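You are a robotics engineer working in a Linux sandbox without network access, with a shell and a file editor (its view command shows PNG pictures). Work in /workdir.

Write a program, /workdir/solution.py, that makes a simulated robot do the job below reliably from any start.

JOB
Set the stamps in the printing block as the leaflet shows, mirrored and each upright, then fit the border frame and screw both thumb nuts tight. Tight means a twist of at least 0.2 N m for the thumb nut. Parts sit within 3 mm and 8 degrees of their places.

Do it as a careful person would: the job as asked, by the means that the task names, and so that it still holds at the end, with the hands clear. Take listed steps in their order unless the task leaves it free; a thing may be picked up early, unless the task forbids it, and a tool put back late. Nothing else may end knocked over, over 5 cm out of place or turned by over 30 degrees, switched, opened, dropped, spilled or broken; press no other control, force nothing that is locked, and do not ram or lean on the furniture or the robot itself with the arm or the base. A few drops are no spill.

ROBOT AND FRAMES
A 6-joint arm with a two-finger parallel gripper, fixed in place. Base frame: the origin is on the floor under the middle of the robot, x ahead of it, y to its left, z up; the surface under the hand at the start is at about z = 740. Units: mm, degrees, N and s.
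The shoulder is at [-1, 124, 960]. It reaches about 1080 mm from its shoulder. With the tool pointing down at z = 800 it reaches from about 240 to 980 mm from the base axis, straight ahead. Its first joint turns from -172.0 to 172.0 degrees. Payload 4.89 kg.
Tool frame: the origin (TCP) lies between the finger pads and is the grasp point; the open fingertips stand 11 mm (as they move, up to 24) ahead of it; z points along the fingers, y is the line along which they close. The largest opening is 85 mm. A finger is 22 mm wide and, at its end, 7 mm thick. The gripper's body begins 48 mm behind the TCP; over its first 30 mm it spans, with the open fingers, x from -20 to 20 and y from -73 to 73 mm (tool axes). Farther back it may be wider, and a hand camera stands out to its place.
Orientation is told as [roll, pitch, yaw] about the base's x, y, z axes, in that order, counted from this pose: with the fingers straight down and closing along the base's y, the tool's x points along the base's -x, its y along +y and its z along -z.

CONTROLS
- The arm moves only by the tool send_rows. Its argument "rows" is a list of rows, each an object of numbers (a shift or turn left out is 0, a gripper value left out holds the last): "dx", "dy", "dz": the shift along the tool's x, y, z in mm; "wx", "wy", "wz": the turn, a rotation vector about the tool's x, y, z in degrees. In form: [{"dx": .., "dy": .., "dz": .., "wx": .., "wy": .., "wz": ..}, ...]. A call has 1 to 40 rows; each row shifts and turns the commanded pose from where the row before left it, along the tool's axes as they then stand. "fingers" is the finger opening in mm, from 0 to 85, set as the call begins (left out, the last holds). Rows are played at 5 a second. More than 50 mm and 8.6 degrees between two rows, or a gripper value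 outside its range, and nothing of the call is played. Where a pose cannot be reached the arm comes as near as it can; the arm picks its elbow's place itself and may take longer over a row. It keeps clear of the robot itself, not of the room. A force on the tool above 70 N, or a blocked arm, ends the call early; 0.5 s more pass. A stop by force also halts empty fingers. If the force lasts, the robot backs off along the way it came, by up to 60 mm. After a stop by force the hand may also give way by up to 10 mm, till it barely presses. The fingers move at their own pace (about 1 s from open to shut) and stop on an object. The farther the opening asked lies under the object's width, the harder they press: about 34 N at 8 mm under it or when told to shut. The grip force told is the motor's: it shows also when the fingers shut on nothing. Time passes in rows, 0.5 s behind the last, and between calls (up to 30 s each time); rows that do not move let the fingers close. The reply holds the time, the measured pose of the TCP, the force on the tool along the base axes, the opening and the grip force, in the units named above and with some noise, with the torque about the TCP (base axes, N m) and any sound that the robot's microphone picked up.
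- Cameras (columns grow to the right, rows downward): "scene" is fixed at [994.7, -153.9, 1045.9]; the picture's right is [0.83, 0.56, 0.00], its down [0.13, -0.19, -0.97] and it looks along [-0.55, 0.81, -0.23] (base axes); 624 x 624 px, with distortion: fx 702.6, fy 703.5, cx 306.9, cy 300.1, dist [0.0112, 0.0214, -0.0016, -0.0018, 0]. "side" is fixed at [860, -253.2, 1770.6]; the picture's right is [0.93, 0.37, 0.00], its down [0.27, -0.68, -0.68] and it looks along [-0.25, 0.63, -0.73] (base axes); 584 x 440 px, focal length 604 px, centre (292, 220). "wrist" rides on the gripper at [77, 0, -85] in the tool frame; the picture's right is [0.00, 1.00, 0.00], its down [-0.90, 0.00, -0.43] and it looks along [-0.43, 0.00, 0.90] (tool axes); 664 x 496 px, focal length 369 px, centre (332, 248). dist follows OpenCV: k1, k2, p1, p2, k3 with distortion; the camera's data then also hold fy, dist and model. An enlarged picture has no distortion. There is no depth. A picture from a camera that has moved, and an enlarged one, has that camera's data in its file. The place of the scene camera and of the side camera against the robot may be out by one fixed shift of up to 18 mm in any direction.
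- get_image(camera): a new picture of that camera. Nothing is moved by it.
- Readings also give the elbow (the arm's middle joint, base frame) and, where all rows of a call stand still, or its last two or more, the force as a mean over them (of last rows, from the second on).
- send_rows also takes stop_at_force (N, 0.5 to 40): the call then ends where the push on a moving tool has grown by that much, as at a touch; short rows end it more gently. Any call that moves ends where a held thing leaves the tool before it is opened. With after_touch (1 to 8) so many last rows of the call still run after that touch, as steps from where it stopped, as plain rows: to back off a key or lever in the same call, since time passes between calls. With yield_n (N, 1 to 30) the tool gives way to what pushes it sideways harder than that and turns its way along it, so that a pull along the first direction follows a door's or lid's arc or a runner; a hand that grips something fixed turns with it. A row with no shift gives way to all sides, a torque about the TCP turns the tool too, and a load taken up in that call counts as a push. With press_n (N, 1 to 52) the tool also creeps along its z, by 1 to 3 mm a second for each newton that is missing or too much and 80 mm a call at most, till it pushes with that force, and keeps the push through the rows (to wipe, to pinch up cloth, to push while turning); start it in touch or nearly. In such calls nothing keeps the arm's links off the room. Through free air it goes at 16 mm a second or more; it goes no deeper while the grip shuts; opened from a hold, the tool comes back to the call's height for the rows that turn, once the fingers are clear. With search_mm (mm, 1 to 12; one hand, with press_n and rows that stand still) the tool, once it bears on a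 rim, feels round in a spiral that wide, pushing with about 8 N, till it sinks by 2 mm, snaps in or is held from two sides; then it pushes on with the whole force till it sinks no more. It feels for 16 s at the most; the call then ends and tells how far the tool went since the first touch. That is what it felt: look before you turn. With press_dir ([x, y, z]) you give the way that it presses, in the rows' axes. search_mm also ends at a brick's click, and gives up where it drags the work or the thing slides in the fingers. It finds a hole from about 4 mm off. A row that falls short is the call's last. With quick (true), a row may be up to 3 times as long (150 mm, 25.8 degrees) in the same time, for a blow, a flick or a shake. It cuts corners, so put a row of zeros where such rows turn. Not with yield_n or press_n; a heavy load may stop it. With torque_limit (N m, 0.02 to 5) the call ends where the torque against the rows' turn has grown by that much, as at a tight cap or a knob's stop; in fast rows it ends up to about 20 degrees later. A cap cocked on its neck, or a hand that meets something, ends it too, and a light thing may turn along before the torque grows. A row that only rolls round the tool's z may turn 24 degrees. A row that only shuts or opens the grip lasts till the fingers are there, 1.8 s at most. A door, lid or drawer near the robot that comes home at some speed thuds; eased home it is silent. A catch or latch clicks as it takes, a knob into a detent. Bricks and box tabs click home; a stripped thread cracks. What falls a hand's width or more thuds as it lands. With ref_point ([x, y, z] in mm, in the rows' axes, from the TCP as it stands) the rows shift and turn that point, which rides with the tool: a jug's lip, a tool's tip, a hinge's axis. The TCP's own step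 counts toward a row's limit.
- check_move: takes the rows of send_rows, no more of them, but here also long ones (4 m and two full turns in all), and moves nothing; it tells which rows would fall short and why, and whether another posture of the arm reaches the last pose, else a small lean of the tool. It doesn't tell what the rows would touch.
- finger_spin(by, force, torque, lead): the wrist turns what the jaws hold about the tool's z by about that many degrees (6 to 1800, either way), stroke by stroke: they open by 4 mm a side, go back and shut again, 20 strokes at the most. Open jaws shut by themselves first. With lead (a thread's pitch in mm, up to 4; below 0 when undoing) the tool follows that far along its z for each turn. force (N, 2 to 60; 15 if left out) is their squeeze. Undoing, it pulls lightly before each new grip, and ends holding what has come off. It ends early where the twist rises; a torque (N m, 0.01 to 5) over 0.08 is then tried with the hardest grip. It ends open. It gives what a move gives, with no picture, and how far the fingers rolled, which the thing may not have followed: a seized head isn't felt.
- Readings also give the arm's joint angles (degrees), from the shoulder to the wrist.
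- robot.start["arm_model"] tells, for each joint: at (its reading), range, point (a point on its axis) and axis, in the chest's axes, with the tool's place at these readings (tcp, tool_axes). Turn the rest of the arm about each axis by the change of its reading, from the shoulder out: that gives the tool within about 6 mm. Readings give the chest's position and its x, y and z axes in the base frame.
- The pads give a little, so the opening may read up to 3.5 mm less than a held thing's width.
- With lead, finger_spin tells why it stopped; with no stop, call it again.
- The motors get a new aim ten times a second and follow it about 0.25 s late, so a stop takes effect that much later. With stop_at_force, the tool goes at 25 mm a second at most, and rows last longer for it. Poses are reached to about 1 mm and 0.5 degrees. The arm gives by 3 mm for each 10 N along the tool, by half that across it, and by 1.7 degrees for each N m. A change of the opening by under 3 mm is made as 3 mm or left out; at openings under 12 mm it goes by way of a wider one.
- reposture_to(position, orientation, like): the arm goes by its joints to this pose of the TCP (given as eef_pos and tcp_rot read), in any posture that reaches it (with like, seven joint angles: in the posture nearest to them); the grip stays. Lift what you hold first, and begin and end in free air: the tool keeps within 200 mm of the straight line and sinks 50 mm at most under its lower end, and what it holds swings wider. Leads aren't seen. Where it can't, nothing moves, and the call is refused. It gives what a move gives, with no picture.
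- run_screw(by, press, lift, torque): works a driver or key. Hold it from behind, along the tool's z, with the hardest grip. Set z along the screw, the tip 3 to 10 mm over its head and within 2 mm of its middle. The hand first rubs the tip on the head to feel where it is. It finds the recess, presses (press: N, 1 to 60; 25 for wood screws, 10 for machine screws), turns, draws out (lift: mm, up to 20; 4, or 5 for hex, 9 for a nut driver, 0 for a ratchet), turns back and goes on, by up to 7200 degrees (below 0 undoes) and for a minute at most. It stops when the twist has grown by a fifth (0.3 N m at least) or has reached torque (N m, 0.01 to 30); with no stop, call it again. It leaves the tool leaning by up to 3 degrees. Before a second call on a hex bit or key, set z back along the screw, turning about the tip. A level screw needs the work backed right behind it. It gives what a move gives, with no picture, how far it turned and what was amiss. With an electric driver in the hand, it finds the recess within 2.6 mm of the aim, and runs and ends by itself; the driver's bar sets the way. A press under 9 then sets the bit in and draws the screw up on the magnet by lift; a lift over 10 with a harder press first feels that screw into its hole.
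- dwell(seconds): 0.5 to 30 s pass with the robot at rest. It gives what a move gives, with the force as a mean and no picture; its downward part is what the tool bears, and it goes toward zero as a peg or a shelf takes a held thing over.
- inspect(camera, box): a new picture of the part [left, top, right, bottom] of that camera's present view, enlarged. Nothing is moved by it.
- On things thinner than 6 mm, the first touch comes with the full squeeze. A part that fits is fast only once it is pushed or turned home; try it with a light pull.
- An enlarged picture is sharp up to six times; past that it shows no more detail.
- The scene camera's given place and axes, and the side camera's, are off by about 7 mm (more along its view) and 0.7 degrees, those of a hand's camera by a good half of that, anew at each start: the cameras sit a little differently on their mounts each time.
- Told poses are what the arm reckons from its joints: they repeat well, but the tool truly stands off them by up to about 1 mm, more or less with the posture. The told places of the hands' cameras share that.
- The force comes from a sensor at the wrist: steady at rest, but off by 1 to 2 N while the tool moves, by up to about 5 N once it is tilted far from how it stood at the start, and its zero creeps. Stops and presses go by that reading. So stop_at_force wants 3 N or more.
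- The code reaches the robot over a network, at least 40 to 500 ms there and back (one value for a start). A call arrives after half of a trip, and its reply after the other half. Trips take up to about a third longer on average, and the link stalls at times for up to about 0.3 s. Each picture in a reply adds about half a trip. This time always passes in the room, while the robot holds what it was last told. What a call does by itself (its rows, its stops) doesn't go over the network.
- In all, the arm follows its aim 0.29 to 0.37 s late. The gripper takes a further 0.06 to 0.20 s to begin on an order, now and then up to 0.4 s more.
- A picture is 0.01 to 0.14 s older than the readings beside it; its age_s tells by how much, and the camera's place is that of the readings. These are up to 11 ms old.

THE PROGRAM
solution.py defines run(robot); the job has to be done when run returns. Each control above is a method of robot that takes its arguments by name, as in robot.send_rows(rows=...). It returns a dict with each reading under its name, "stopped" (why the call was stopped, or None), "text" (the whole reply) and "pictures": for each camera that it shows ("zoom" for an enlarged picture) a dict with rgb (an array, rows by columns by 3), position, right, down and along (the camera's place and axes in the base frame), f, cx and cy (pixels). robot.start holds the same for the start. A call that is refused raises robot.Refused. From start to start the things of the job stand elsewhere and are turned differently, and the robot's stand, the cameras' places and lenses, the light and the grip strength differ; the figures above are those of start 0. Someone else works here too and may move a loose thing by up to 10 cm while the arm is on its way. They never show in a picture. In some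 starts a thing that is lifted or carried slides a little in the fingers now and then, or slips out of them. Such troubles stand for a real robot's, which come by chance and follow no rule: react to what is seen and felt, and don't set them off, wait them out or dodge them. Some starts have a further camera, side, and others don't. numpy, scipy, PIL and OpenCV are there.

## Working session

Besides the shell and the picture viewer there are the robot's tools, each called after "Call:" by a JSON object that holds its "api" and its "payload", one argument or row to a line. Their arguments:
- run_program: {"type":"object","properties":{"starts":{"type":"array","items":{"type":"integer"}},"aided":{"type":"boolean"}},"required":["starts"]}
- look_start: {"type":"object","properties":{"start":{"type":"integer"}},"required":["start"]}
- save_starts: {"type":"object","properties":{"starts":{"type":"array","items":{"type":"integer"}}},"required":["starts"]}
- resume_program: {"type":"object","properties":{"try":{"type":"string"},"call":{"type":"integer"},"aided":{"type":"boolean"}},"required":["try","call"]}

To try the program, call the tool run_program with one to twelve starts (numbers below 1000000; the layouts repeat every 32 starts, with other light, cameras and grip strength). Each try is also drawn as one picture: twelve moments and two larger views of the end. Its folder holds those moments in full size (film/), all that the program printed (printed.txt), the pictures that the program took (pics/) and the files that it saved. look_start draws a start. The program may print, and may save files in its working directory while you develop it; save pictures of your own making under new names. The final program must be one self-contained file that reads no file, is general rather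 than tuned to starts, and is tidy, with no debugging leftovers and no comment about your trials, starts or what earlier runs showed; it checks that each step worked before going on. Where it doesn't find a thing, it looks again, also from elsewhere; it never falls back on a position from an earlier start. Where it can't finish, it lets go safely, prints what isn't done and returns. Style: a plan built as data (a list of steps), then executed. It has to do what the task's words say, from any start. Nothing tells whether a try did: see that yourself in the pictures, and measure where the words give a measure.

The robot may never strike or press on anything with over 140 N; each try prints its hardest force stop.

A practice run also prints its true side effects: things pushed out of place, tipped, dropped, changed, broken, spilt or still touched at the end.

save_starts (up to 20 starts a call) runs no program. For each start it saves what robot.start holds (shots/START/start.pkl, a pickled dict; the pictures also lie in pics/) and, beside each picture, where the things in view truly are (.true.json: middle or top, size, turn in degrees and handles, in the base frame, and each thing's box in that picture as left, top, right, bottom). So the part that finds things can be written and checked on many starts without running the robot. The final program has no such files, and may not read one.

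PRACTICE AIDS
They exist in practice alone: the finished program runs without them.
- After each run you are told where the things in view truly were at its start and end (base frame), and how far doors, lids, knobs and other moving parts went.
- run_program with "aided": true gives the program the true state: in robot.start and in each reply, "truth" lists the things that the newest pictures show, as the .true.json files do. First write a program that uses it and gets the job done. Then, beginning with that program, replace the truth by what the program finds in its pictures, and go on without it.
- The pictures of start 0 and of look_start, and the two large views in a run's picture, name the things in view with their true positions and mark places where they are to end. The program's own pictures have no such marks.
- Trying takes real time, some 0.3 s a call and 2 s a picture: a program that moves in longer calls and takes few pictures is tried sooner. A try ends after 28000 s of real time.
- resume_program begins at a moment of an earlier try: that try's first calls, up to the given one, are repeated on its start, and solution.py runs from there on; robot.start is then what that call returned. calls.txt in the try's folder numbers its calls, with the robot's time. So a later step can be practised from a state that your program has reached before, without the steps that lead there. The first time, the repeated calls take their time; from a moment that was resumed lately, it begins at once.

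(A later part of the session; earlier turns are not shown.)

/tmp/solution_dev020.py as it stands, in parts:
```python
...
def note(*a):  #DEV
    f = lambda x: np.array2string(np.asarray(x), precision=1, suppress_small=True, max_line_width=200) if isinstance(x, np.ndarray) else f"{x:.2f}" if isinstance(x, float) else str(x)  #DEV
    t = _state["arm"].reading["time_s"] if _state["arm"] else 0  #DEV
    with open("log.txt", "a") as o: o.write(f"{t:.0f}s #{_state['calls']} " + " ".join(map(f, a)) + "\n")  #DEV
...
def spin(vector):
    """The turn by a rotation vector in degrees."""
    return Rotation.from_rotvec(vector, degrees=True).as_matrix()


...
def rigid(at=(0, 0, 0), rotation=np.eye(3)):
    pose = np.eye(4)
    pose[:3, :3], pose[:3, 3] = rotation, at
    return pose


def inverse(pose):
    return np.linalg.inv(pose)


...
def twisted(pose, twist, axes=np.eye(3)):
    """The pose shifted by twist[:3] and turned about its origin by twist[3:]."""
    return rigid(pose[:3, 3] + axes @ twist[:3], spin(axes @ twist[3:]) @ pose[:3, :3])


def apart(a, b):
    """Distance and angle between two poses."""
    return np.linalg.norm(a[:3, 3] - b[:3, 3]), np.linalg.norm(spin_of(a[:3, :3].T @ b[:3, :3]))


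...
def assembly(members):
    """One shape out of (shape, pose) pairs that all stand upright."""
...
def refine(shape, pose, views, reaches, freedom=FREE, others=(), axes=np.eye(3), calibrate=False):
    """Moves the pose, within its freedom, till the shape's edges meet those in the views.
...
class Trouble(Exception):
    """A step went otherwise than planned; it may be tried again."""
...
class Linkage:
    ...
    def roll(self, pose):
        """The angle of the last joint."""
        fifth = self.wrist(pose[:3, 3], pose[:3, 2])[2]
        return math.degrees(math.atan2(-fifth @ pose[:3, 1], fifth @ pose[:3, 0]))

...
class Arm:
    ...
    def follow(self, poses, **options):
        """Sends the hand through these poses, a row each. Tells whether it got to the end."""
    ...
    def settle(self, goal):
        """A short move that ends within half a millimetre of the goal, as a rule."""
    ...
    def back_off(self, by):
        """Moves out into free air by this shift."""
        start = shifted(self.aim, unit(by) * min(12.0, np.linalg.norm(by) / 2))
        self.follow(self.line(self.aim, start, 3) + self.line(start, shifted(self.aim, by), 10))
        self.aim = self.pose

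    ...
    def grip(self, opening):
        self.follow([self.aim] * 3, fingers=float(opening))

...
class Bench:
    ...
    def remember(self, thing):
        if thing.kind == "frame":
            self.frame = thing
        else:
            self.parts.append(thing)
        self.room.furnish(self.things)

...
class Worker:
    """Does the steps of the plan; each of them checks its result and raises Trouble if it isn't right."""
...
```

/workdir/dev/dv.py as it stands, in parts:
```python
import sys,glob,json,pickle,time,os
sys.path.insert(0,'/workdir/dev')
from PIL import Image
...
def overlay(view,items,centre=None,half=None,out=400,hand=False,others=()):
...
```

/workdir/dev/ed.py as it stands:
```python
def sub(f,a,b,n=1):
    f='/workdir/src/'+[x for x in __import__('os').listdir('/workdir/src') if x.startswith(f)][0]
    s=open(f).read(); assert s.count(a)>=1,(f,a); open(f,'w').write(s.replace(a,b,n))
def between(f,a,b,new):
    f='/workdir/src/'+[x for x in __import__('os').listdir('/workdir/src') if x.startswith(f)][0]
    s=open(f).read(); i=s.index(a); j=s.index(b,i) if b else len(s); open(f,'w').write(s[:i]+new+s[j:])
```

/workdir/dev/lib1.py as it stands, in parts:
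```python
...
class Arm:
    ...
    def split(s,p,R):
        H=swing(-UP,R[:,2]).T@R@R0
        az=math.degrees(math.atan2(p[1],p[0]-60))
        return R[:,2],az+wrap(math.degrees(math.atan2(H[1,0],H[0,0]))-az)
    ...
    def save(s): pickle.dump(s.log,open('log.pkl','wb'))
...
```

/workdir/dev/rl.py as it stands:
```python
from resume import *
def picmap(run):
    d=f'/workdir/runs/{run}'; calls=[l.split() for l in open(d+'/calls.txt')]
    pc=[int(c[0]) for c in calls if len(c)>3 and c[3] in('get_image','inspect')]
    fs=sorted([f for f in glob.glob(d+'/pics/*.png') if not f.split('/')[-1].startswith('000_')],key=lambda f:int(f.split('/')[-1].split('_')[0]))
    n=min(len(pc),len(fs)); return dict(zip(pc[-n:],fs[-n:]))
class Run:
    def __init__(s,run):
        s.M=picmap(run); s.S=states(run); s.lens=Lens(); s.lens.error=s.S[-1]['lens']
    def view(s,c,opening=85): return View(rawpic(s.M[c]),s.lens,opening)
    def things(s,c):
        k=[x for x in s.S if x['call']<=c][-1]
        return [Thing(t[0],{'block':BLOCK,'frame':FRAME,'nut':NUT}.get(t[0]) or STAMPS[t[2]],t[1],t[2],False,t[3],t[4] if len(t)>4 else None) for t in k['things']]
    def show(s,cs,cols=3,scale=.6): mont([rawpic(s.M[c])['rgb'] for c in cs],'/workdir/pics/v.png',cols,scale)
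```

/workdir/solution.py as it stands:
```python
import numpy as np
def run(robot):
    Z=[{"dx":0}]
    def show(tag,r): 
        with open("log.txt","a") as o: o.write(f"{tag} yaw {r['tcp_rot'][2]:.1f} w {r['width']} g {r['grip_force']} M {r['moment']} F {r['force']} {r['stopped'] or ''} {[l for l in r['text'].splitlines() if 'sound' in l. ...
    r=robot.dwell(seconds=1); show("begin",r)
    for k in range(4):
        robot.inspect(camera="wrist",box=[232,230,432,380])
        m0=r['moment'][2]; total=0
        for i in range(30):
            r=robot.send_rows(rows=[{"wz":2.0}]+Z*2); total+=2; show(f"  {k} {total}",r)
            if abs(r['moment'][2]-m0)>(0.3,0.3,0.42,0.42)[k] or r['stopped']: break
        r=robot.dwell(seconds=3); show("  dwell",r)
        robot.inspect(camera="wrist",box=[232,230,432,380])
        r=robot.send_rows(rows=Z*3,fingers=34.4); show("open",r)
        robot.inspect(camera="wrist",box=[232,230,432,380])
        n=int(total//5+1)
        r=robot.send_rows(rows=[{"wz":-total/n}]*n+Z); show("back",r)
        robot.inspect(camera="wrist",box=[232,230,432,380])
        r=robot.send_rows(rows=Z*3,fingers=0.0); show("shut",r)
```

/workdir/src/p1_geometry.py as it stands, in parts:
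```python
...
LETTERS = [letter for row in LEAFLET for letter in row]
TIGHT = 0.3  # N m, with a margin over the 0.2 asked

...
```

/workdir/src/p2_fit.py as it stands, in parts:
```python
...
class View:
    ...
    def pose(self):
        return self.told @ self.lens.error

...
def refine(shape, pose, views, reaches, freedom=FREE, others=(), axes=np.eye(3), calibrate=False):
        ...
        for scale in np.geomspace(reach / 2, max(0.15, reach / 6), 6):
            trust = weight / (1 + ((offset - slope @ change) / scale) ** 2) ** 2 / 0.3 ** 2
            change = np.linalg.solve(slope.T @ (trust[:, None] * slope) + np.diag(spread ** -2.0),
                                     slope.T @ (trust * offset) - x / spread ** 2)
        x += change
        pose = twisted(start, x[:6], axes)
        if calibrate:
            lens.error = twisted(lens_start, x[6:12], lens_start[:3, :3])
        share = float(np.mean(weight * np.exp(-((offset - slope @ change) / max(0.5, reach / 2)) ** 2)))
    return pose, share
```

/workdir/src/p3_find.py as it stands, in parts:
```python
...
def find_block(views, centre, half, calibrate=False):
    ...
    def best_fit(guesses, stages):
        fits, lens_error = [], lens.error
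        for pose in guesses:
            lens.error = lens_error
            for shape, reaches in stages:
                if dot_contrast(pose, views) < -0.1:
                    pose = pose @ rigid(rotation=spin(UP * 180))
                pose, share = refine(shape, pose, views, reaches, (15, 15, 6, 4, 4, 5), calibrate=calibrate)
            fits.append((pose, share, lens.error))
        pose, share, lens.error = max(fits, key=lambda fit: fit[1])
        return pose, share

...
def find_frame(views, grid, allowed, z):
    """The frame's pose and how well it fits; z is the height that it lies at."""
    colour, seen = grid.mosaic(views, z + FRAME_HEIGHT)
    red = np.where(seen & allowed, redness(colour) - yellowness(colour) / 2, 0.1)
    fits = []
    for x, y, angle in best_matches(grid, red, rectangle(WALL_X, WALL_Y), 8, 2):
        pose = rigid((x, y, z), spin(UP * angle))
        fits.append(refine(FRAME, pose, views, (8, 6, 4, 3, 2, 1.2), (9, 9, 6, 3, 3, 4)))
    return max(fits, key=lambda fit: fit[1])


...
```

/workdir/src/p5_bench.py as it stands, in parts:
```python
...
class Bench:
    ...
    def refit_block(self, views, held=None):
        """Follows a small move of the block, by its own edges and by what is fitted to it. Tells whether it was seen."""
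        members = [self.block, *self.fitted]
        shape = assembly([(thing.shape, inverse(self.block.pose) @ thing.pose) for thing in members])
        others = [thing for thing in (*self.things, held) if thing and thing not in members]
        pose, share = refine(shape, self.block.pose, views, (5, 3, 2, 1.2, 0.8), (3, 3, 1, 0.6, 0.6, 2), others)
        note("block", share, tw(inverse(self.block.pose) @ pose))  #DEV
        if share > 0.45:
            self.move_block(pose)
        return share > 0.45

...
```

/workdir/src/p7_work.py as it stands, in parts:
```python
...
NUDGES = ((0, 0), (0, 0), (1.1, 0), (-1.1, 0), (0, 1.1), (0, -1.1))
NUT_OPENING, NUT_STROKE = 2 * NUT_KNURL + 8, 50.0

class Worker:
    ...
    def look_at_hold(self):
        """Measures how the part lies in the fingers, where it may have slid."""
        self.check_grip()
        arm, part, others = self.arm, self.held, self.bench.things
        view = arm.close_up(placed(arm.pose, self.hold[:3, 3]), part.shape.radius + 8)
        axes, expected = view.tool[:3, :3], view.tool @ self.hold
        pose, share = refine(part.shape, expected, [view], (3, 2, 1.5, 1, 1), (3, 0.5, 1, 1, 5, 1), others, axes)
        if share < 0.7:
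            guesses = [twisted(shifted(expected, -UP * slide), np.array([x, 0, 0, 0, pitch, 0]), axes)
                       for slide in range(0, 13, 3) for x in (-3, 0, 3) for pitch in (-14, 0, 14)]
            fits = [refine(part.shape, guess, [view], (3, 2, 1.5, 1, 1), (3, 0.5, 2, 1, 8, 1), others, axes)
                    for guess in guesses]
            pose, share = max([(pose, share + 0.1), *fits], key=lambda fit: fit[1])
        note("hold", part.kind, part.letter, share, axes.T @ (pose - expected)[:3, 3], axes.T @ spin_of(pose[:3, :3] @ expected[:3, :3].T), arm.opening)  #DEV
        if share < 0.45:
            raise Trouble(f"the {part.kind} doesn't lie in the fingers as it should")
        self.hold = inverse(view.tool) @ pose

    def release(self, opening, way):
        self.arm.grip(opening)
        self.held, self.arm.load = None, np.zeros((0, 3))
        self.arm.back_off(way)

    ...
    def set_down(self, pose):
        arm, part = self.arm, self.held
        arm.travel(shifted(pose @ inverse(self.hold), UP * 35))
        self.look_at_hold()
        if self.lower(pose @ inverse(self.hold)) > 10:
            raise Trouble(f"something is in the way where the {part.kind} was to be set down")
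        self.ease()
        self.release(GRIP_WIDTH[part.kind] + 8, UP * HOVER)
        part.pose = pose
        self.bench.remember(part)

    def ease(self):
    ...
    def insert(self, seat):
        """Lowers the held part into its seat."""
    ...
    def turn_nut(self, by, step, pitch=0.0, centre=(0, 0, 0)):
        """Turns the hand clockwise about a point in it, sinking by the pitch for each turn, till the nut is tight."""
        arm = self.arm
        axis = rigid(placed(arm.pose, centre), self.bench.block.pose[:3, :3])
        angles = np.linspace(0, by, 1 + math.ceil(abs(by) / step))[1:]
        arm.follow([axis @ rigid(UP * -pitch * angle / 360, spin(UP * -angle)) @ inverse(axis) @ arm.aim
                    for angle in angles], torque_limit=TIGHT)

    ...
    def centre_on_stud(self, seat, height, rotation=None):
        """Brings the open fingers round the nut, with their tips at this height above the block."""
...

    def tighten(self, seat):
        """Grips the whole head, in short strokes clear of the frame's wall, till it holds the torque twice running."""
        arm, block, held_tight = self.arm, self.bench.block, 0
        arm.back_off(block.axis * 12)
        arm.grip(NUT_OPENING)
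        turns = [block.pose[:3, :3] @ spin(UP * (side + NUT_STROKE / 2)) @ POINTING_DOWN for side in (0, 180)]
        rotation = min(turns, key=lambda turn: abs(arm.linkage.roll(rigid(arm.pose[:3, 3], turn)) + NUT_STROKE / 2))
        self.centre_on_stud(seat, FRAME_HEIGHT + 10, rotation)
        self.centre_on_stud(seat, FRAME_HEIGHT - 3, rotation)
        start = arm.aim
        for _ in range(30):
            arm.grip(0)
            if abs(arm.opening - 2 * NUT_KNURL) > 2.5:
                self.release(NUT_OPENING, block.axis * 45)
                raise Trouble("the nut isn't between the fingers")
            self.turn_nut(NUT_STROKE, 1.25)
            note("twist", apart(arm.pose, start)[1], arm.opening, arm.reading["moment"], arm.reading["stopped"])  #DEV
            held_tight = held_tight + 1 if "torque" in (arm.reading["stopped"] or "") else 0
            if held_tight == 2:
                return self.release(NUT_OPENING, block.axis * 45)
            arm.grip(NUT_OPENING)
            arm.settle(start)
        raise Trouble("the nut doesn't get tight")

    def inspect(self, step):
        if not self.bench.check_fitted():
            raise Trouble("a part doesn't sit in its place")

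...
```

```bash
cd /workdir; cut -c1-150 runs/021_start3/log.txt | sed 's/ F .*//'
```

```text
begin yaw -1.0 w 26.4 g 25.2 M [-0.04, -0.03, 0.03]
  0 2 yaw -2.6 w 26.4 g 24.6 M [-0.08, 0.05, 0.01]
  0 4 yaw -4.7 w 26.4 g 24.6 M [-0.1, 0.04, 0.03]
  0 6 yaw -6.6 w 26.4 g 24.8 M [-0.13, 0.07, 0.04]
  0 8 yaw -8.7 w 26.4 g 25.1 M [-0.17, 0.01, 0.05]
  0 10 yaw -10.6 w 26.4 g 24.8 M [-0.09, 0.05, 0.08]
  0 12 yaw -12.7 w 26.4 g 25.1 M [-0.1, -0.03, 0.06]
  0 14 yaw -14.5 w 26.4 g 25.0 M [-0.05, 0.1, 0.08]
  0 16 yaw -16.6 w 26.4 g 24.6 M [-0.12, 0.02, 0.14]
  0 18 yaw -18.6 w 26.4 g 25.0 M [-0.12, -0.03, 0.14]
  0 20 yaw -20.4 w 26.4 g 24.5 M [-0.06, 0.1, 0.17]
  0 22 yaw -22.3 w 26.4 g 25.4 M [-0.06, 0.07, 0.18]
  0 24 yaw -24.3 w 26.4 g 25.1 M [-0.06, 0.1, 0.18]
  0 26 yaw -26.5 w 26.4 g 24.7 M [-0.1, 0.05, 0.23]
  0 28 yaw -28.2 w 26.4 g 24.4 M [-0.1, 0.01, 0.23]
  0 30 yaw -30.6 w 26.7 g 24.6 M [-0.04, -0.11, 0.19]
  0 32 yaw -32.3 w 26.7 g 24.5 M [-0.13, 0.03, 0.18]
  0 34 yaw -34.7 w 26.7 g 24.6 M [-0.12, -0.02, 0.14]
  0 36 yaw -36.5 w 26.7 g 24.8 M [-0.06, -0.1, 0.16]
  0 38 yaw -38.6 w 26.7 g 24.5 M [-0.02, 0.01, 0.13]
  0 40 yaw -40.7 w 26.7 g 24.9 M [-0.01, -0.03, 0.1]
  0 42 yaw -42.6 w 26.7 g 25.2 M [-0.14, -0.02, 0.12]
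  0 44 yaw -44.5 w 26.7 g 25.1 M [-0.06, -0.05, 0.1]
  0 46 yaw -46.8 w 26.7 g 24.5 M [-0.11, -0.02, 0.09]
  0 48 yaw -48.9 w 26.4 g 24.7 M [-0.03, -0.08, 0.01]
  0 50 yaw -50.8 w 26.4 g 24.9 M [-0.12, 0.04, 0.02]
  0 52 yaw -52.7 w 26.0 g 24.5 M [-0.05, -0.06, 0.12]
  0 54 yaw -54.5 w 26.0 g 24.5 M [0.0, 0.0, 0.14]
  0 56 yaw -56.3 w 26.4 g 24.6 M [-0.14, -0.08, 0.24]
  0 58 yaw -58.5 w 26.4 g 25.1 M [-0.07, 0.1, 0.25]
  0 60 yaw -60.3 w 26.4 g 24.8 M [-0.08, -0.09, 0.22]
  dwell yaw -60.5 w 26.4 g 25.4 M [-0.05, -0.11, 0.1]
open yaw -61.0 w 34.7 g 0.0 M [-0.09, -0.04, 0.01]
back yaw -0.9 w 34.7 g 0.1 M [-0.08, -0.06, -0.01]
shut yaw -1.0 w 26.7 g 24.7 M [-0.14, -0.02, 0.04]
  1 2 yaw -2.4 w 26.7 g 24.8 M [-0.21, 0.09, 0.2]
  1 4 yaw -4.3 w 26.7 g 24.4 M [-0.07, 0.04, 0.15]
  1 6 yaw -6.7 w 26.7 g 25.5 M [-0.08, -0.08, 0.16]
  1 8 yaw -8.6 w 26.7 g 24.9 M [-0.14, -0.01, 0.14]
  1 10 yaw -10.4 w 26.7 g 25.3 M [-0.07, 0.01, 0.15]
  1 12 yaw -12.7 w 26.7 g 24.7 M [-0.09, -0.02, 0.1]
  1 14 yaw -14.6 w 26.7 g 24.8 M [-0.08, -0.01, 0.12]
  1 16 yaw -16.5 w 26.7 g 24.6 M [-0.09, 0.0, 0.11]
  1 18 yaw -18.4 w 26.7 g 24.9 M [0.0, -0.07, 0.06]
  1 20 yaw -20.7 w 26.4 g 25.2 M [-0.07, -0.02, 0.0]
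  1 22 yaw -22.7 w 26.4 g 25.0 M [-0.1, 0.01, 0.01]
  1 24 yaw -24.6 w 26.0 g 24.9 M [-0.18, -0.06, 0.12]
  1 26 yaw -26.3 w 26.0 g 25.1 M [-0.15, 0.04, 0.18]
  1 28 yaw -28.5 w 26.4 g 24.6 M [-0.13, -0.02, 0.26]
  1 30 yaw -30.1 w 26.4 g 24.3 M [-0.06, 0.0, 0.26]
  1 32 yaw -32.4 w 26.7 g 24.8 M [-0.15, 0.02, 0.22]
  1 34 yaw -34.4 w 26.7 g 24.8 M [0.02, -0.16, 0.19]
  1 36 yaw -36.2 w 26.7 g 24.8 M [-0.04, 0.03, 0.18]
  1 38 yaw -38.5 w 26.7 g 25.1 M [0.01, -0.08, 0.2]
  1 40 yaw -40.3 w 26.7 g 24.9 M [0.03, -0.01, 0.14]
  1 42 yaw -42.3 w 26.7 g 24.9 M [-0.1, -0.04, 0.16]
  1 44 yaw -44.5 w 26.7 g 24.5 M [-0.04, -0.02, 0.13]
  1 46 yaw -46.6 w 26.7 g 24.3 M [-0.09, 0.01, 0.11]
  1 48 yaw -48.6 w 26.7 g 25.0 M [-0.03, -0.09, 0.08]
  1 50 yaw -50.5 w 26.7 g 24.9 M [-0.1, -0.06, 0.04]
  1 52 yaw -52.6 w 26.4 g 24.9 M [0.04, -0.08, -0.02]
  1 54 yaw -54.6 w 26.4 g 24.8 M [-0.09, 0.05, 0.0]
  1 56 yaw -56.5 w 26.0 g 24.8 M [-0.08, -0.05, 0.13]
  1 58 yaw -58.3 w 26.0 g 24.3 M [-0.1, -0.03, 0.23]
  1 60 yaw -60.3 w 26.4 g 25.2 M [-0.01, -0.03, 0.23]
  dwell yaw -60.6 w 26.4 g 24.5 M [-0.02, 0.0, 0.13]
open yaw -60.6 w 34.4 g 0.0 M [-0.02, 0.02, 0.01]
back yaw -0.9 w 34.4 g 0.1 M [-0.06, 0.03, 0.0]
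shut yaw -0.9 w 26.4 g 25.0 M [-0.03, 0.04, 0.01]
  2 2 yaw -2.1 w 26.4 g 24.5 M [0.0, 0.08, 0.23]
  2 4 yaw -4.4 w 26.7 g 24.5 M [-0.18, 0.0, 0.25]
  2 6 yaw -6.3 w 26.7 g 24.7 M [-0.03, -0.04, 0.2]
  2 8 yaw -8.2 w 26.7 g 25.1 M [0.06, -0.03, 0.19]
  2 10 yaw -10.2 w 26.7 g 24.7 M [-0.11, 0.0, 0.17]
  2 12 yaw -12.4 w 26.7 g 25.0 M [-0.12, -0.01, 0.16]
  2 14 yaw -14.6 w 26.7 g 24.4 M [-0.08, 0.0, 0.17]
  2 16 yaw -16.5 w 26.7 g 24.9 M [-0.12, 0.03, 0.1]
  2 18 yaw -18.3 w 26.7 g 25.1 M [-0.08, 0.06, 0.12]
  2 20 yaw -20.4 w 26.7 g 25.0 M [-0.14, 0.05, 0.1]
  2 22 yaw -22.4 w 26.7 g 25.0 M [-0.04, -0.04, 0.06]
  2 24 yaw -24.8 w 26.4 g 24.5 M [-0.08, -0.02, 0.02]
  2 26 yaw -26.7 w 26.4 g 24.3 M [-0.03, -0.08, 0.06]
  2 28 yaw -28.6 w 26.0 g 25.1 M [-0.12, -0.06, 0.13]
  2 30 yaw -30.3 w 26.0 g 24.4 M [0.0, -0.05, 0.21]
  2 32 yaw -32.2 w 26.4 g 24.9 M [-0.02, 0.0, 0.25]
  2 34 yaw -34.4 w 26.4 g 24.3 M [-0.03, -0.08, 0.24]
  2 36 yaw -36.1 w 26.7 g 24.9 M [-0.05, -0.02, 0.24]
  2 38 yaw -38.5 w 26.7 g 24.5 M [-0.12, 0.1, 0.19]
  2 40 yaw -40.2 w 26.7 g 24.5 M [-0.13, 0.04, 0.18]
  2 42 yaw -42.2 w 26.7 g 25.0 M [-0.17, 0.01, 0.21]
  2 44 yaw -44.5 w 26.7 g 24.8 M [-0.15, -0.03, 0.17]
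  2 46 yaw -46.3 w 26.7 g 25.0 M [-0.1, -0.02, 0.15]
  2 48 yaw -48.3 w 26.7 g 25.3 M [-0.1, 0.03, 0.14]
  2 50 yaw -50.7 w 26.7 g 24.2 M [-0.05, -0.07, 0.1]
  2 52 yaw -52.6 w 26.7 g 24.4 M [-0.07, -0.05, 0.09]
  2 54 yaw -54.7 w 26.4 g 25.4 M [-0.02, -0.01, -0.01]
  2 56 yaw -56.7 w 26.4 g 25.0 M [-0.19, 0.07, 0.02]
  2 58 yaw -58.6 w 26.0 g 24.7 M [-0.08, -0.01, 0.09]
  2 60 yaw -60.4 w 26.0 g 24.5 M [-0.04, -0.05, 0.14]
  dwell yaw -60.5 w 26.0 g 25.1 M [-0.05, 0.11, 0.08]
open yaw -60.5 w 34.4 g 0.0 M [-0.04, 0.01, 0.0]
back yaw -0.7 w 34.4 g 0.0 M [-0.06, -0.12, 0.01]
shut yaw -0.7 w 26.0 g 24.1 M [-0.24, -0.02, 0.06]
  3 2 yaw -2.3 w 26.4 g 24.7 M [-0.11, -0.01, 0.27]
  3 4 yaw -4.2 w 26.4 g 24.7 M [0.01, 0.03, 0.28]
  3 6 yaw -6.3 w 26.4 g 24.5 M [-0.12, 0.01, 0.27]
  3 8 yaw -8.2 w 26.7 g 24.7 M [-0.05, -0.1, 0.2]
  3 10 yaw -10.1 w 26.7 g 25.2 M [-0.12, 0.05, 0.2]
  3 12 yaw -12.3 w 26.7 g 24.7 M [-0.04, 0.01, 0.2]
  3 14 yaw -14.2 w 26.7 g 25.0 M [-0.17, 0.01, 0.19]
  3 16 yaw -16.4 w 26.7 g 24.8 M [-0.02, -0.03, 0.14]
  3 18 yaw -18.5 w 26.7 g 24.5 M [-0.06, -0.02, 0.15]
  3 20 yaw -20.4 w 26.7 g 24.8 M [-0.09, 0.01, 0.13]
  3 22 yaw -22.4 w 26.7 g 24.6 M [-0.06, -0.01, 0.11]
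  3 24 yaw -24.4 w 26.7 g 24.8 M [-0.17, 0.01, 0.06]
  3 26 yaw -26.4 w 26.4 g 24.6 M [-0.14, 0.0, 0.07]
  3 28 yaw -28.5 w 26.4 g 24.8 M [-0.1, -0.04, 0.02]
  3 30 yaw -30.4 w 26.0 g 24.9 M [-0.02, 0.0, 0.12]
  3 32 yaw -32.3 w 26.0 g 24.8 M [-0.05, 0.04, 0.2]
  3 34 yaw -34.1 w 26.4 g 24.7 M [-0.06, 0.0, 0.25]
  3 36 yaw -36.3 w 26.4 g 24.8 M [-0.13, 0.1, 0.24]
  3 38 yaw -38.2 w 26.4 g 24.3 M [-0.04, 0.04, 0.23]
  3 40 yaw -40.4 w 26.7 g 24.7 M [-0.16, -0.04, 0.19]
  3 42 yaw -42.1 w 26.7 g 25.0 M [-0.03, -0.11, 0.19]
  3 44 yaw -44.2 w 26.7 g 25.3 M [-0.1, 0.07, 0.21]
  3 46 yaw -46.6 w 26.7 g 24.9 M [0.01, -0.09, 0.18]
  3 48 yaw -48.3 w 26.7 g 24.9 M [-0.1, -0.05, 0.17]
  3 50 yaw -50.3 w 26.7 g 24.9 M [-0.1, -0.16, 0.13]
  3 52 yaw -52.7 w 26.7 g 25.2 M [-0.07, -0.01, 0.11]
  3 54 yaw -54.6 w 26.7 g 25.1 M [-0.06, -0.07, 0.09]
  3 56 yaw -56.6 w 26.7 g 24.9 M [-0.09, 0.06, 0.05]
  3 58 yaw -58.8 w 26.4 g 24.6 M [-0.07, 0.02, 0.02]
  3 60 yaw -60.7 w 26.4 g 24.7 M [-0.08, 0.0, 0.07]
  dwell yaw -60.8 w 26.4 g 24.5 M [-0.13, -0.03, 0.01]
open yaw -60.8 w 34.4 g 0.2 M [-0.08, 0.04, 0.01]
back yaw -0.4 w 34.4 g 0.0 M [-0.16, 0.0, 0.01]
shut yaw -0.5 w 26.4 g 24.4 M [-0.05, 0.11, -0.07]
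```

```bash
cd /workdir; for r in runs/020_*; do echo $r $(grep -h " grip " $r/log.txt | tail -1 | cut -d' ' -f5) $(grep -h "twist" $r/log.txt | head -1 | cut -d' ' -f2) $(grep -h calibrated $r/log.txt | cut -d' ' -f4-); done; echo; grep -h " block " runs/020_*/log.txt runs/019_*/log.txt | python3 -c "
import sys,re,numpy as np
A=np.array([[float(x) for x in re.findall(r'-?\d+\.\d*',l.split('block')[1])] for l in sys.stdin if 'STEP' not in l])
print(len(A)); print(np.percentile(A[:,0],[0,1,5,25,50]))
d=np.linalg.norm(A[:,1:4],axis=1); print(np.percentile(d,[50,90,99,100])); print(A[d>1.8])"
cat > dev/t17.py <<'EOF'
from rl import *
R=Run('020_start6'); T=R.things(960); v=R.view(960,26.5); block=T[0]
fitted=[t for t in T if t.step]
shape=assembly([(t.shape,inverse(block.pose)@t.pose) for t in [block]+fitted])
for reaches in ((5,3,2,1.2,.8),(3,2,1.2,.8),(2,1.2,.8),(.8,)):
    p,s=refine(shape,block.pose,[v],reaches,(3,3,1,.6,.6,2)); print(reaches,s,tw(inverse(block.pose)@p))
I=overlay(v,[(shape,block.pose)]); Image.fromarray(cv2.resize(I,None,fx=1.6,fy=1.6)).save('/workdir/pics/v.png')
EOF
cd dev; python3 t17.py
```

```text
runs/020_start10 26.80 #652 0.88 [477.1 382.4 761.7 0.3 -0.9 48. ] [ 0.6 5.7 3.8 -0.4 0. 0.1]
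runs/020_start12 26.30 #678 0.86 [426.1 406.6 760.2 0.8 -2.3 54.1] [ 1.6 -2.3 8.6 -0.2 0.4 -0.3]
runs/020_start16 28.70 #886 0.82 [439.6 466.4 760.2 -2.8 -6.4 136.4] [ 1.6 -0.6 -0. 0.1 -0.1 -0.1]
runs/020_start17 21.80 #787 0.89 [461.2 489.6 763.2 0.2 0. -45. ] [ 2.9 -1.5 -4. -0.3 0.5 0.3]
runs/020_start18 43.40 #822 0.81 [227.7 494.4 759.4 0.8 -1.8 43.9] [ 0.4 -3.9 -7.5 0.1 -0.2 -0.3]
runs/020_start20 32.60 #1012 0.86 [389.3 559.7 762.9 -0.1 0.1 -44.9] [-0.2 -0.3 5.9 0. -0.3 0.1]
runs/020_start21 43.60 #824 0.84 [ 368.7 537.7 760.6 2.8 1.2 -136.6] [-4.6 -3.1 1. -0.1 0.1 0.2]
runs/020_start22 34.60 #892 0.88 [461.5 560.3 763.1 0.1 -0.1 -45. ] [-4. -0.1 6.1 0.2 0. 0.3]
runs/020_start3 25.00 #769 0.81 [453.7 394.1 763.4 -0.2 -0.2 154.1] [-4.7 2.4 0.8 0.2 0.1 -0.1]
runs/020_start5 40.50 #787 0.87 [ 523.2 341.6 759.6 2.3 1.2 -145. ] [ 0.9 -2.1 1.7 -0.4 -0. -0.2]
runs/020_start6 36.50 #864 0.88 [355.4 524.3 763.1 0.1 -0. -45. ] [ 1.3 -5.7 -7.5 -0.6 0.4 -0.1]
runs/020_start7 22.00 #714 0.86 [460.9 417.9 763.6 0.2 -0.2 -44.9] [-1.7 -0.9 -8.5 0.2 0.3 0.1]

1294
[0.31 0.61 0.66 0.74 0.8 ]
[0.31622777 0.67600922 1.39383884 3.76961536]
[[ 0.55  1.8  -0.   -0.2  -0.1  -0.1   0.1 ]
 [ 0.61  2.4  -0.   -0.1   0.3  -0.1  -0.1 ]
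 [ 0.66 -1.2  -1.5   0.1   0.5   0.   -0.2 ]
 [ 0.56  2.4   0.2   2.9  -0.7  -0.9   1.  ]]
(5, 3, 2, 1.2, 0.8) 0.5325841519313222 [ 2.22  0.12  2.7  -0.71 -0.98  1.07]
(3, 2, 1.2, 0.8) 0.6303654280530516 [-0.29 -0.08  0.77 -0.03 -0.84  0.15]
(2, 1.2, 0.8) 0.6294687591199901 [-0.2  -0.02  0.85 -0.   -0.84  0.13]
(0.8,) 0.28817379922786696 [ 0.98  0.11  0.7   0.42 -0.27  0.16]
```

View /workdir/pics/v.png

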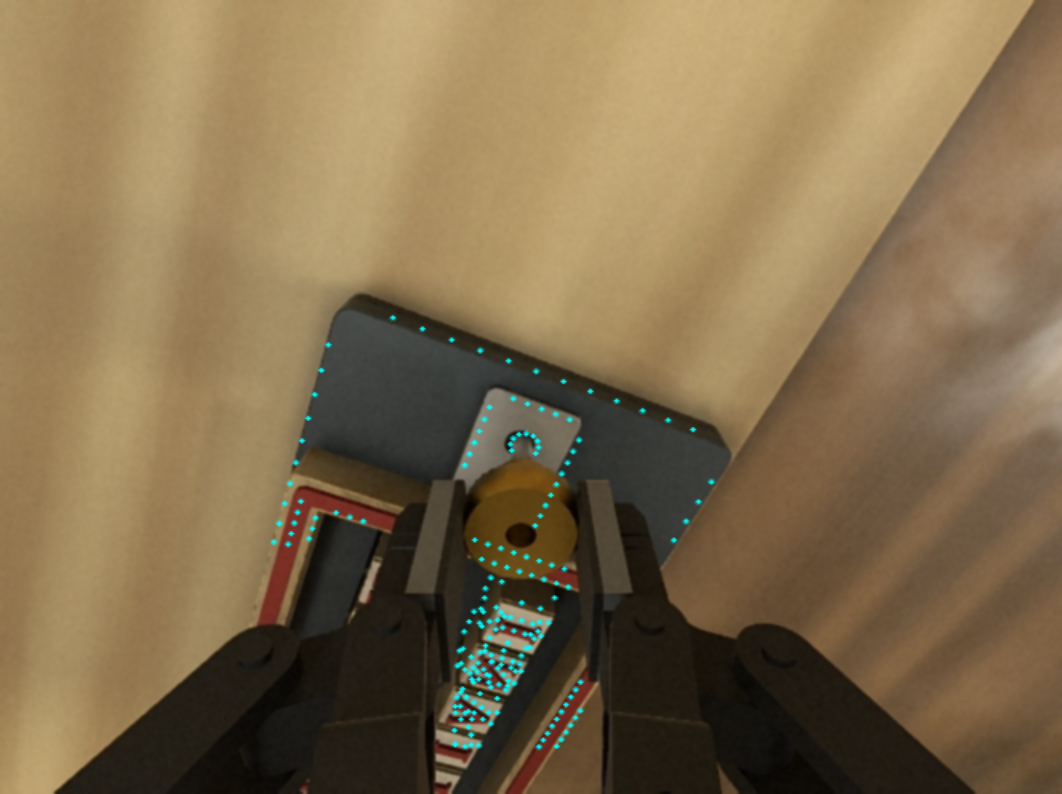

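```bash
cd /workdir; cat dev/ed.py; cat > /tmp/e.py <<'EOF'
import sys; sys.path.insert(0,'/workdir/dev')
from ed import *
sub('p5','''        pose, share = refine(shape, self.block.pose, views, (5, 3, 2, 1.2, 0.8), (3, 3, 1, 0.6, 0.6, 2), others)
''','''        pose, share = best_of(refine(shape, self.block.pose, views, reaches, (3, 3, 1, 0.6, 0.6, 2), others)
                              for reaches in ((2, 1.5, 1.2, 0.8), (5, 3, 2, 1.2, 0.8)))
''')
sub('p2','''        share = float(np.mean(weight * np.exp(-((offset - slope @ change) / max(0.5, reach / 2)) ** 2)))
    return pose, share
''','''        share = float(np.mean(weight * np.exp(-((offset - slope @ change) / max(0.5, reach / 2)) ** 2)))
    return pose, share


def best_of(fits):
    return max(fits, key=lambda fit: fit[1])

''')
sub('p3','pose, share, lens.error = max(fits, key=lambda fit: fit[1])','pose, share, lens.error = best_of(fits)')
sub('p3','    return max(fits, key=lambda fit: fit[1])','    return best_of(fits)')
sub('p7','max([(pose, share + 0.1), *fits], key=lambda fit: fit[1])','best_of([(pose, share + 0.1), *fits])')
sub('p7','''        part.pose = pose
        self.bench.remember(part)
''','''        part.pose, part.studied = pose, False
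        self.bench.remember(part)
''')
sub('p1','TIGHT = 0.3  # N m, with a margin over the 0.2 asked','TIGHT, FIRM = 0.2, 0.3  # N m: the twist that a nut must bear, and the one that it is given if the grip allows')
sub('p7','for angle in angles], torque_limit=TIGHT)','for angle in angles], torque_limit=FIRM)')
between('p7','    def tighten(self, seat):','    def inspect(self, step):','''    def twist(self):
        """The torque that the hand feels against a clockwise turn of the nut."""
        return self.arm.reading["moment"] @ self.bench.block.axis

    def stroke(self):
        """Grips the nut and turns it on by a stroke, or till it is firm. Returns the highest twist that it bore."""
        arm, idle, highest = self.arm, self.twist(), 0.0
        arm.grip(0)
        if abs(arm.opening - 2 * NUT_KNURL) > 2.5:
            self.release(NUT_OPENING, self.bench.block.axis * 45)
            raise Trouble("the nut isn't between the fingers")
        tw_ = []  #DEV
        for _ in range(round(NUT_STROKE / NUT_STEP)):
            arm.follow([twisted(arm.aim, np.r_[0, 0, 0, self.bench.block.axis * -NUT_STEP])] * 3)
            highest = max(highest, self.twist() - idle)
            tw_.append(round(100 * (self.twist() - idle)))  #DEV
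            if highest >= FIRM or arm.reading["stopped"]:
                break
        note("twist", highest, "idle", idle, tw_, arm.opening, arm.reading["force"], arm.reading["stopped"])  #DEV
        arm.grip(NUT_OPENING)
        return highest

    def tighten(self, seat):
        """Turns the nut by its whole head, in strokes clear of the frame's wall, till it proves tight twice running."""
        arm, block, proofs = self.arm, self.bench.block, 0
        arm.back_off(block.axis * 12)
        arm.grip(NUT_OPENING)
        turns = [block.pose[:3, :3] @ spin(UP * (side + NUT_STROKE / 2)) @ POINTING_DOWN for side in (0, 180)]
        rotation = min(turns, key=lambda turn: abs(arm.linkage.roll(rigid(arm.pose[:3, 3], turn)) + NUT_STROKE / 2))
        self.centre_on_stud(seat, FRAME_HEIGHT + 10, rotation)
        self.centre_on_stud(seat, FRAME_HEIGHT - 3, rotation)
        start = arm.aim
        for _ in range(20):
            arm.grip(NUT_OPENING)
            proofs = proofs + 1 if self.stroke() >= TIGHT else 0
            if proofs == 2:
                return arm.back_off(block.axis * 45)
            arm.settle(start)
        raise Trouble("the nut doesn't get tight")

''')
sub('p7','NUT_OPENING, NUT_STROKE = 2 * NUT_KNURL + 8, 50.0','NUT_OPENING, NUT_STROKE, NUT_STEP = 2 * NUT_KNURL + 8, 50.0, 2.5')
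EOF
python3 /tmp/e.py; grep -n "STEP screw" runs/020_start21/log.txt runs/020_start7/log.txt runs/020_start17/log.txt; grep -n -A12 "def tighten" src/p7_work.py | head -5; tail -5 src/p2_fit.py
```

```text
def sub(f,a,b,n=1):
    f='/workdir/src/'+[x for x in __import__('os').listdir('/workdir/src') if x.startswith(f)][0]
    s=open(f).read(); assert s.count(a)>=1,(f,a); open(f,'w').write(s.replace(a,b,n))
def between(f,a,b,new):
    f='/workdir/src/'+[x for x in __import__('os').listdir('/workdir/src') if x.startswith(f)][0]
    s=open(f).read(); i=s.index(a); j=s.index(b,i) if b else len(s); open(f,'w').write(s[:i]+new+s[j:])
runs/020_start21/log.txt:287:1163s #778 STEP screw the left thumb nut tight
runs/020_start21/log.txt:312:1403s #843 STEP screw the right thumb nut tight
runs/020_start7/log.txt:261:965s #660 STEP screw the left thumb nut tight
runs/020_start7/log.txt:287:1225s #744 STEP screw the right thumb nut tight
runs/020_start17/log.txt:278:1349s #739 STEP screw the left thumb nut tight
runs/020_start17/log.txt:305:1652s #821 STEP screw the right thumb nut tight
330:    def tighten(self, seat):
331-        """Turns the nut by its whole head, in strokes clear of the frame's wall, till it proves tight twice running."""
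332-        arm, block, proofs = self.arm, self.bench.block, 0
333-        arm.back_off(block.axis * 12)
334-        arm.grip(NUT_OPENING)
def best_of(fits):
    return max(fits, key=lambda fit: fit[1])
```

```bash
cd /workdir; cat > /tmp/e.py <<'EOF'
import sys; sys.path.insert(0,'/workdir/dev')
from ed import *
sub('p7','''        arm, idle, highest = self.arm, self.twist(), 0.0
        arm.grip(0)
''','''        arm = self.arm
        arm.follow([arm.aim] * 3)
        idle, highest = self.twist(), 0.0
        arm.grip(0)
''')
sub('p7','''            arm.grip(NUT_OPENING)
            proofs = proofs''','''            proofs = proofs''')
EOF
python3 /tmp/e.py; cd dev; python3 resume.py 020_start21 778 2; cat >> ../solution.py <<'EOF'
_t=Worker.tighten
def _tighten(s,seat):
    global FIRM
    _t(s,seat)
    if seat[0,3]>0:
        for FIRM in (.4,.5,.7):
            note("FIRM",FIRM); _t(s,seat)
Worker.tighten=_tighten
EOF
```

```text
state of call 778
```

Call:
{"api": "resume_program", "payload": {
  "try": "020_start21",
  "call": 778,
  "aided": true
}}

```text
start 21: the program ran to its end; ended at 1946 s after 376 calls; force stops 0; side effects: none; picture: runs/022_start21/film.png
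truly, at the start (base frame, mm): printing block middle [369.0, 538.0, 759.0], turned -137.0 degrees; letter y stamp middle [725.0, 419.0, 761.0], turned -58.0 degrees; letter o stamp middle [330.0, 767.0, 761.0], turned 89.0 degrees; letter u stamp middle [588.0, 498.0, 761.0], turned 178.0 degrees; flower stamp middle [243.0, 650.0, 749.0], turned 98.0 degrees; letter a stamp middle [439.0, 767.0, 761.0], turned -158.0 degrees; letter r stamp middle [851.0, 427.0, 749.0], turned -24.0 degrees; letter e stamp middle [728.0, 588.0, 761.0], turned 71.0 degrees; letter i stamp middle [612.0, 399.0, 761.0], turned 84.0 degrees; letter n stamp middle [713.0, 339.0, 761.0], turned 66.0 degrees; letter v stamp middle [349.0, 888.0, 761.0], turned 100.0 degrees; letter i stamp middle [190.0, 748.0, 761.0], turned 124.0 degrees; letter t stamp middle [306.0, 810.0, 761.0], turned 133.0 degrees; letter e stamp middle [405.0, 848.0, 761.0], turned -167.0 degrees; letter d stamp middle [752.0, 449.0, 761.0], turned -13.0 degrees; border frame middle [567.0, 666.0, 756.0], turned -45.0 degrees
truly, at the end (base frame, mm): printing block middle [369.0, 537.0, 758.0], turned -139.0 degrees; letter y stamp middle [333.0, 478.0, 761.0], turned -139.0 degrees; letter o stamp middle [350.0, 492.0, 762.0], turned -138.0 degrees; letter u stamp middle [366.0, 507.0, 763.0], turned -139.0 degrees; flower stamp middle [382.0, 521.0, 764.0], turned 131.0 degrees; letter a stamp middle [397.0, 536.0, 765.0], turned -139.0 degrees; letter r stamp middle [414.0, 550.0, 766.0], turned -139.0 degrees; letter e stamp middle [430.0, 564.0, 767.0], turned -139.0 degrees; letter i stamp middle [355.0, 551.0, 764.0], turned 41.0 degrees; letter n stamp middle [322.0, 523.0, 762.0], turned -138.0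 degrees; letter v stamp middle [339.0, 536.0, 763.0], turned -139.0 degrees; letter i stamp middle [307.0, 508.0, 762.0], turned 42.0 degrees; letter t stamp middle [371.0, 565.0, 765.0], turned -138.0 degrees; letter e stamp middle [388.0, 579.0, 766.0], turned -138.0 degrees; letter d stamp middle [404.0, 595.0, 767.0], turned -139.0 degrees; border frame middle [368.0, 537.0, 769.0], turned 41.0 degrees
All steps are done.
```

```bash
cd /workdir; grep -E "twist|FIRM|spin|block|STEP|TROUBLE|sits nut|started" runs/022_start21/log.txt | cut -c1-200
```

```text
1163s #0 STEP screw the left thumb nut tight
1202s #21 block 0.79 [ 0.5  0.1 -0.3 -0.   0.  -0.1]
1208s #27 block 0.83 [-0.1 -0.1 -0.1 -0.   0.  -0. ]
1221s #31 started 308.06 None [-0.6, -1.6, -3.3] 26.40
1224s #34 block 0.80 [ 0.   0.6 -0.2  0.3  0.   0.4]
1290s #36 spin None 890.00 39.20 [0.18, 0.0, 0.0] 149.71
1290s #37 block 0.83 [ 0.1  0.3 -0.2  0.1  0.1  0. ]
1358s #42 spin None 900.00 39.20 [0.2, -0.05, 0.01] 149.61
1361s #45 block 0.81 [ 0.3 -0.2 -0.   0.  -0.   0. ]
1368s #48 block 0.82 [-0.5 -0.5  0.6 -0.4 -0.3 -0.2]
1399s #71 twist 0.05 idle 0.02 [5, 3, 3, -2, 3, 3, 3, 2, 3, 2, 4, -2, 1, 3, 2, 2, 4, 3, 4, 2] 26.80 [-0.4, -1.3, 0.1] None
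1429s #93 twist 0.33 idle 0.03 [1, 1, 1, 1, -4, 6, 2, -4, 17, 7, 11, 5, -4, 10, 16, 25, 28, 33] 26.00 [-0.2, -1.4, 0.4] None
1444s #103 twist 0.32 idle 0.02 [18, 17, 15, 6, 15, 32] 26.00 [0.0, -0.9, 0.1] None
1456s #112 block 0.69 [-0.6  0.3  0.5  0.2 -0.3 -0.2]
1456s #112 sits nut None 0.88 [ 0.9 -0.4  0.9  0.   0.4  0.2]
1456s #112 STEP screw the right thumb nut tight
1488s #132 block 0.66 [ 1.5 -0.8 -0.6 -0.9  0.3 -0.2]
1493s #136 block 0.68 [-0.  -0.2  0.1 -0.2  0.   0. ]
1506s #140 started 312.14 None [-2.3, -0.5, -0.8] 26.00
1509s #143 block 0.72 [-0.  -0.1  0.8  0.6  0.2  0.2]
1576s #146 spin None 890.00 39.20 [0.12, -0.01, 0.01] 149.93
1576s #147 block 0.72 [ 0.3 -0.1  0.1  0.2  0.1  0.1]
1644s #151 spin None 900.00 39.20 [0.17, -0.05, 0.02] 150.03
1647s #154 block 0.72 [ 0.1 -0.1 -0.  -0.1  0.  -0.1]
1654s #157 block 0.59 [-0.7  0.2 -1.1  0.3 -1.1 -0.1]
1684s #180 twist 0.02 idle 0.04 [1, 1, 1, 0, -1, 2, 1, 0, 1, 0, 0, 0, 1, 1, 0, 1, -1, 0, 1, 0] 26.80 [-1.0, -1.3, 1.1] None
1711s #199 twist 0.31 idle 0.03 [-6, -7, -5, 12, 4, 3, 7, -7, 7, 21, 14, 23, 23, 27, 31] 26.00 [-0.8, -1.7, 0.7] None
1723s #207 twist 0.38 idle 0.01 [10, 23, 29, 38] 26.40 [0.0, -0.8, 0.5] None
1727s #209 FIRM 0.40
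1730s #212 block 0.58 [-0.   0.1 -0.  -0.1  0.1 -0.1]
1733s #215 block 0.63 [ 0.1 -0.7 -1.2 -0.3 -0.7  0.3]
1744s #223 twist 0.40 idle 0.03 [10, 6, 21, 36, 40] 26.40 [-0.9, -1.2, 0.9] None
1762s #236 twist 0.45 idle 0.02 [14, 7, 17, 24, 35, 40, 38, 34, 45] 26.80 [-2.6, 0.9, 0.1] None
1766s #238 FIRM 0.50
1769s #241 block 0.57 [ 0.3  1.2  1.2  0.1  1.5 -0.5]
1771s #243 block 0.59 [-0.1  0.   0.   0.2 -1.   0. ]
1802s #266 twist 0.45 idle 0.02 [22, 23, 11, 15, 7, 24, 35, 37, 45, 33, 28, 37, 17, 22, 22, 17, 16, 6, 20, 31] 26.00 [0.3, -0.9, 0.4] None
1839s #293 twist 0.46 idle 0.01 [22, 27, 27, 17, 15, 8, 18, 27, 36, 46, 33, 31, 40, 29, 23, 20, 21, 20, 14, 9] 26.40 [-2.4, 1.0, 0.1] None
1843s #295 FIRM 0.70
1846s #298 block 0.62 [-0.1  0.6  0.2  0.2 -0.  -1. ]
1850s #301 block 0.62 [ 0.  -0.8 -1.4 -0.4 -0.4  0.6]
1883s #326 twist 0.51 idle 0.02 [36, 41, 27, 27, 22, 22, 15, 1, 22, 35, 43, 51, 46, 39, 36, 33, 24, 20, 20, 14] 26.80 [-0.1, -0.5, 0.8] None
1919s #353 twist 0.48 idle 0.02 [43, 48, 25, 26, 36, 18, 15, 21, 18, 4, 18, 23, 39, 39, 42, 32, 32, 25, 31, 25] 26.80 [-0.1, -1.4, 0.6] None
1930s #362 block 0.65 [-0.5  1.9  0.9  0.5  0.6 -1.3]
1930s #362 sits nut None 0.88 [-0.2  0.5  0.2 -1.  -0.2 -0.3]
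1930s #362 STEP check the finished block
1937s #369 block 0.73 [ 0.6 -0.2  0.8 -0.3  0.5  0.2]
1937s #369 sits nut None 0.83 [ 0.3 -0.1  0.   0.8  0.4 -0.2]
1937s #369 sits nut None 0.00 [ 0. -0.  0.  0.  0. -0.]
1944s #375 sits nut None 0.87 [ 0.  -0.3  0.4 -0.6 -0.2 -0.5]
```

```bash
cd /workdir/dev; python3 resume.py 020_start7 660 1; cat >> ../solution.py <<'EOF'
_t=Worker.tighten
def _tighten(s,seat):
    _t(s,seat)
    if seat[0,3]>0: return
    arm,block=s.arm,s.bench.block
    rotation=arm.aim[:3,:3]
    turns = [block.pose[:3, :3] @ spin(UP * (side + NUT_STROKE / 2)) @ POINTING_DOWN for side in (0, 180)]
    rotation = min(turns, key=lambda turn: abs(arm.linkage.roll(rigid(arm.pose[:3, 3], turn)) + NUT_STROKE / 2))
    s.centre_on_stud(seat, FRAME_HEIGHT + 10, rotation); s.centre_on_stud(seat, FRAME_HEIGHT - 3, rotation); start=arm.aim
    for rows,step in ((3,2.5),(1,2.5),(1,2.5),(2,2.5),(1,4)):
        arm.follow([arm.aim]*3); idle=s.twist(); arm.grip(0); L=[]
        for _ in range(round(50/step)):
            arm.follow([twisted(arm.aim, np.r_[0, 0, 0, block.axis * -step])] * rows); L.append(round(100*(s.twist()-idle)))
        note("variant",rows,step,L); arm.grip(NUT_OPENING); arm.settle(start)
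    for lim in (.25,.3,.35,.4,.45):
        arm.grip(0); m=s.twist()
        arm.follow([twisted(arm.aim, np.r_[0, 0, 0, block.axis * -a]) for a in np.arange(1,41)*1.25],torque_limit=lim)
        note("variant limit",lim,"base",m,apart(arm.pose,start)[1],arm.reading["stopped"]); arm.grip(NUT_OPENING); arm.settle(start)
    arm.back_off(block.axis*45)
Worker.tighten=_tighten
EOF
```

```text
state of call 660
```

Call:
{"api": "resume_program", "payload": {
  "try": "020_start7",
  "call": 660,
  "aided": true
}}

```text
start 7: the program ran to its end; ended at 1845 s after 451 calls; force stops 0; side effects: none; picture: runs/023_start7/film.png
truly, at the start (base frame, mm): printing block middle [461.0, 419.0, 761.0], turned -45.0 degrees; letter y stamp middle [748.0, 187.0, 749.0], turned -175.0 degrees; letter o stamp middle [316.0, 788.0, 753.0], turned -50.0 degrees; letter u stamp middle [478.0, 282.0, 753.0], turned -114.0 degrees; flower stamp middle [361.0, 706.0, 761.0], turned 76.0 degrees; letter a stamp middle [421.0, 632.0, 761.0], turned -116.0 degrees; letter r stamp middle [760.0, 312.0, 761.0], turned 170.0 degrees; letter e stamp middle [702.0, 517.0, 761.0], turned 21.0 degrees; letter i stamp middle [624.0, 264.0, 761.0], turned 27.0 degrees; letter n stamp middle [805.0, 347.0, 761.0], turned 29.0 degrees; letter v stamp middle [299.0, 499.0, 761.0], turned 6.0 degrees; letter i stamp middle [196.0, 600.0, 761.0], turned -132.0 degrees; letter t stamp middle [301.0, 704.0, 761.0], turned -44.0 degrees; letter e stamp middle [232.0, 569.0, 761.0], turned -46.0 degrees; letter d stamp middle [674.0, 196.0, 761.0], turned -149.0 degrees; border frame middle [589.0, 507.0, 756.0], turned 138.0 degrees
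truly, at the end (base frame, mm): printing block middle [460.0, 417.0, 761.0], turned -45.0 degrees; letter y stamp middle [521.0, 385.0, 767.0], turned -45.0 degrees; letter o stamp middle [505.0, 401.0, 767.0], turned -45.0 degrees; letter u stamp middle [490.0, 416.0, 767.0], turned -45.0 degrees; flower stamp middle [474.0, 431.0, 767.0], turned 135.0 degrees; letter a stamp middle [459.0, 447.0, 767.0], turned -45.0 degrees; letter r stamp middle [444.0, 462.0, 767.0], turned -45.0 degrees; letter e stamp middle [415.0, 434.0, 767.0], turned -45.0 degrees; letter i stamp middle [492.0, 357.0, 767.0], turned 135.0 degrees; letter n stamp middle [477.0, 372.0, 767.0], turned -44.0 degrees; letter v stamp middle [461.0, 388.0, 767.0], turned -45.0 degrees; letter i stamp middle [446.0, 403.0, 767.0], turned -45.0 degrees; letter t stamp middle [431.0, 418.0, 767.0], turned -45.0 degrees; letter e stamp middle [428.0, 477.0, 767.0], turned -45.0 degrees; letter d stamp middle [400.0, 449.0, 767.0], turned -45.0 degrees; border frame middle [459.0, 417.0, 771.0], turned 135.0 degrees
All steps are done.
```

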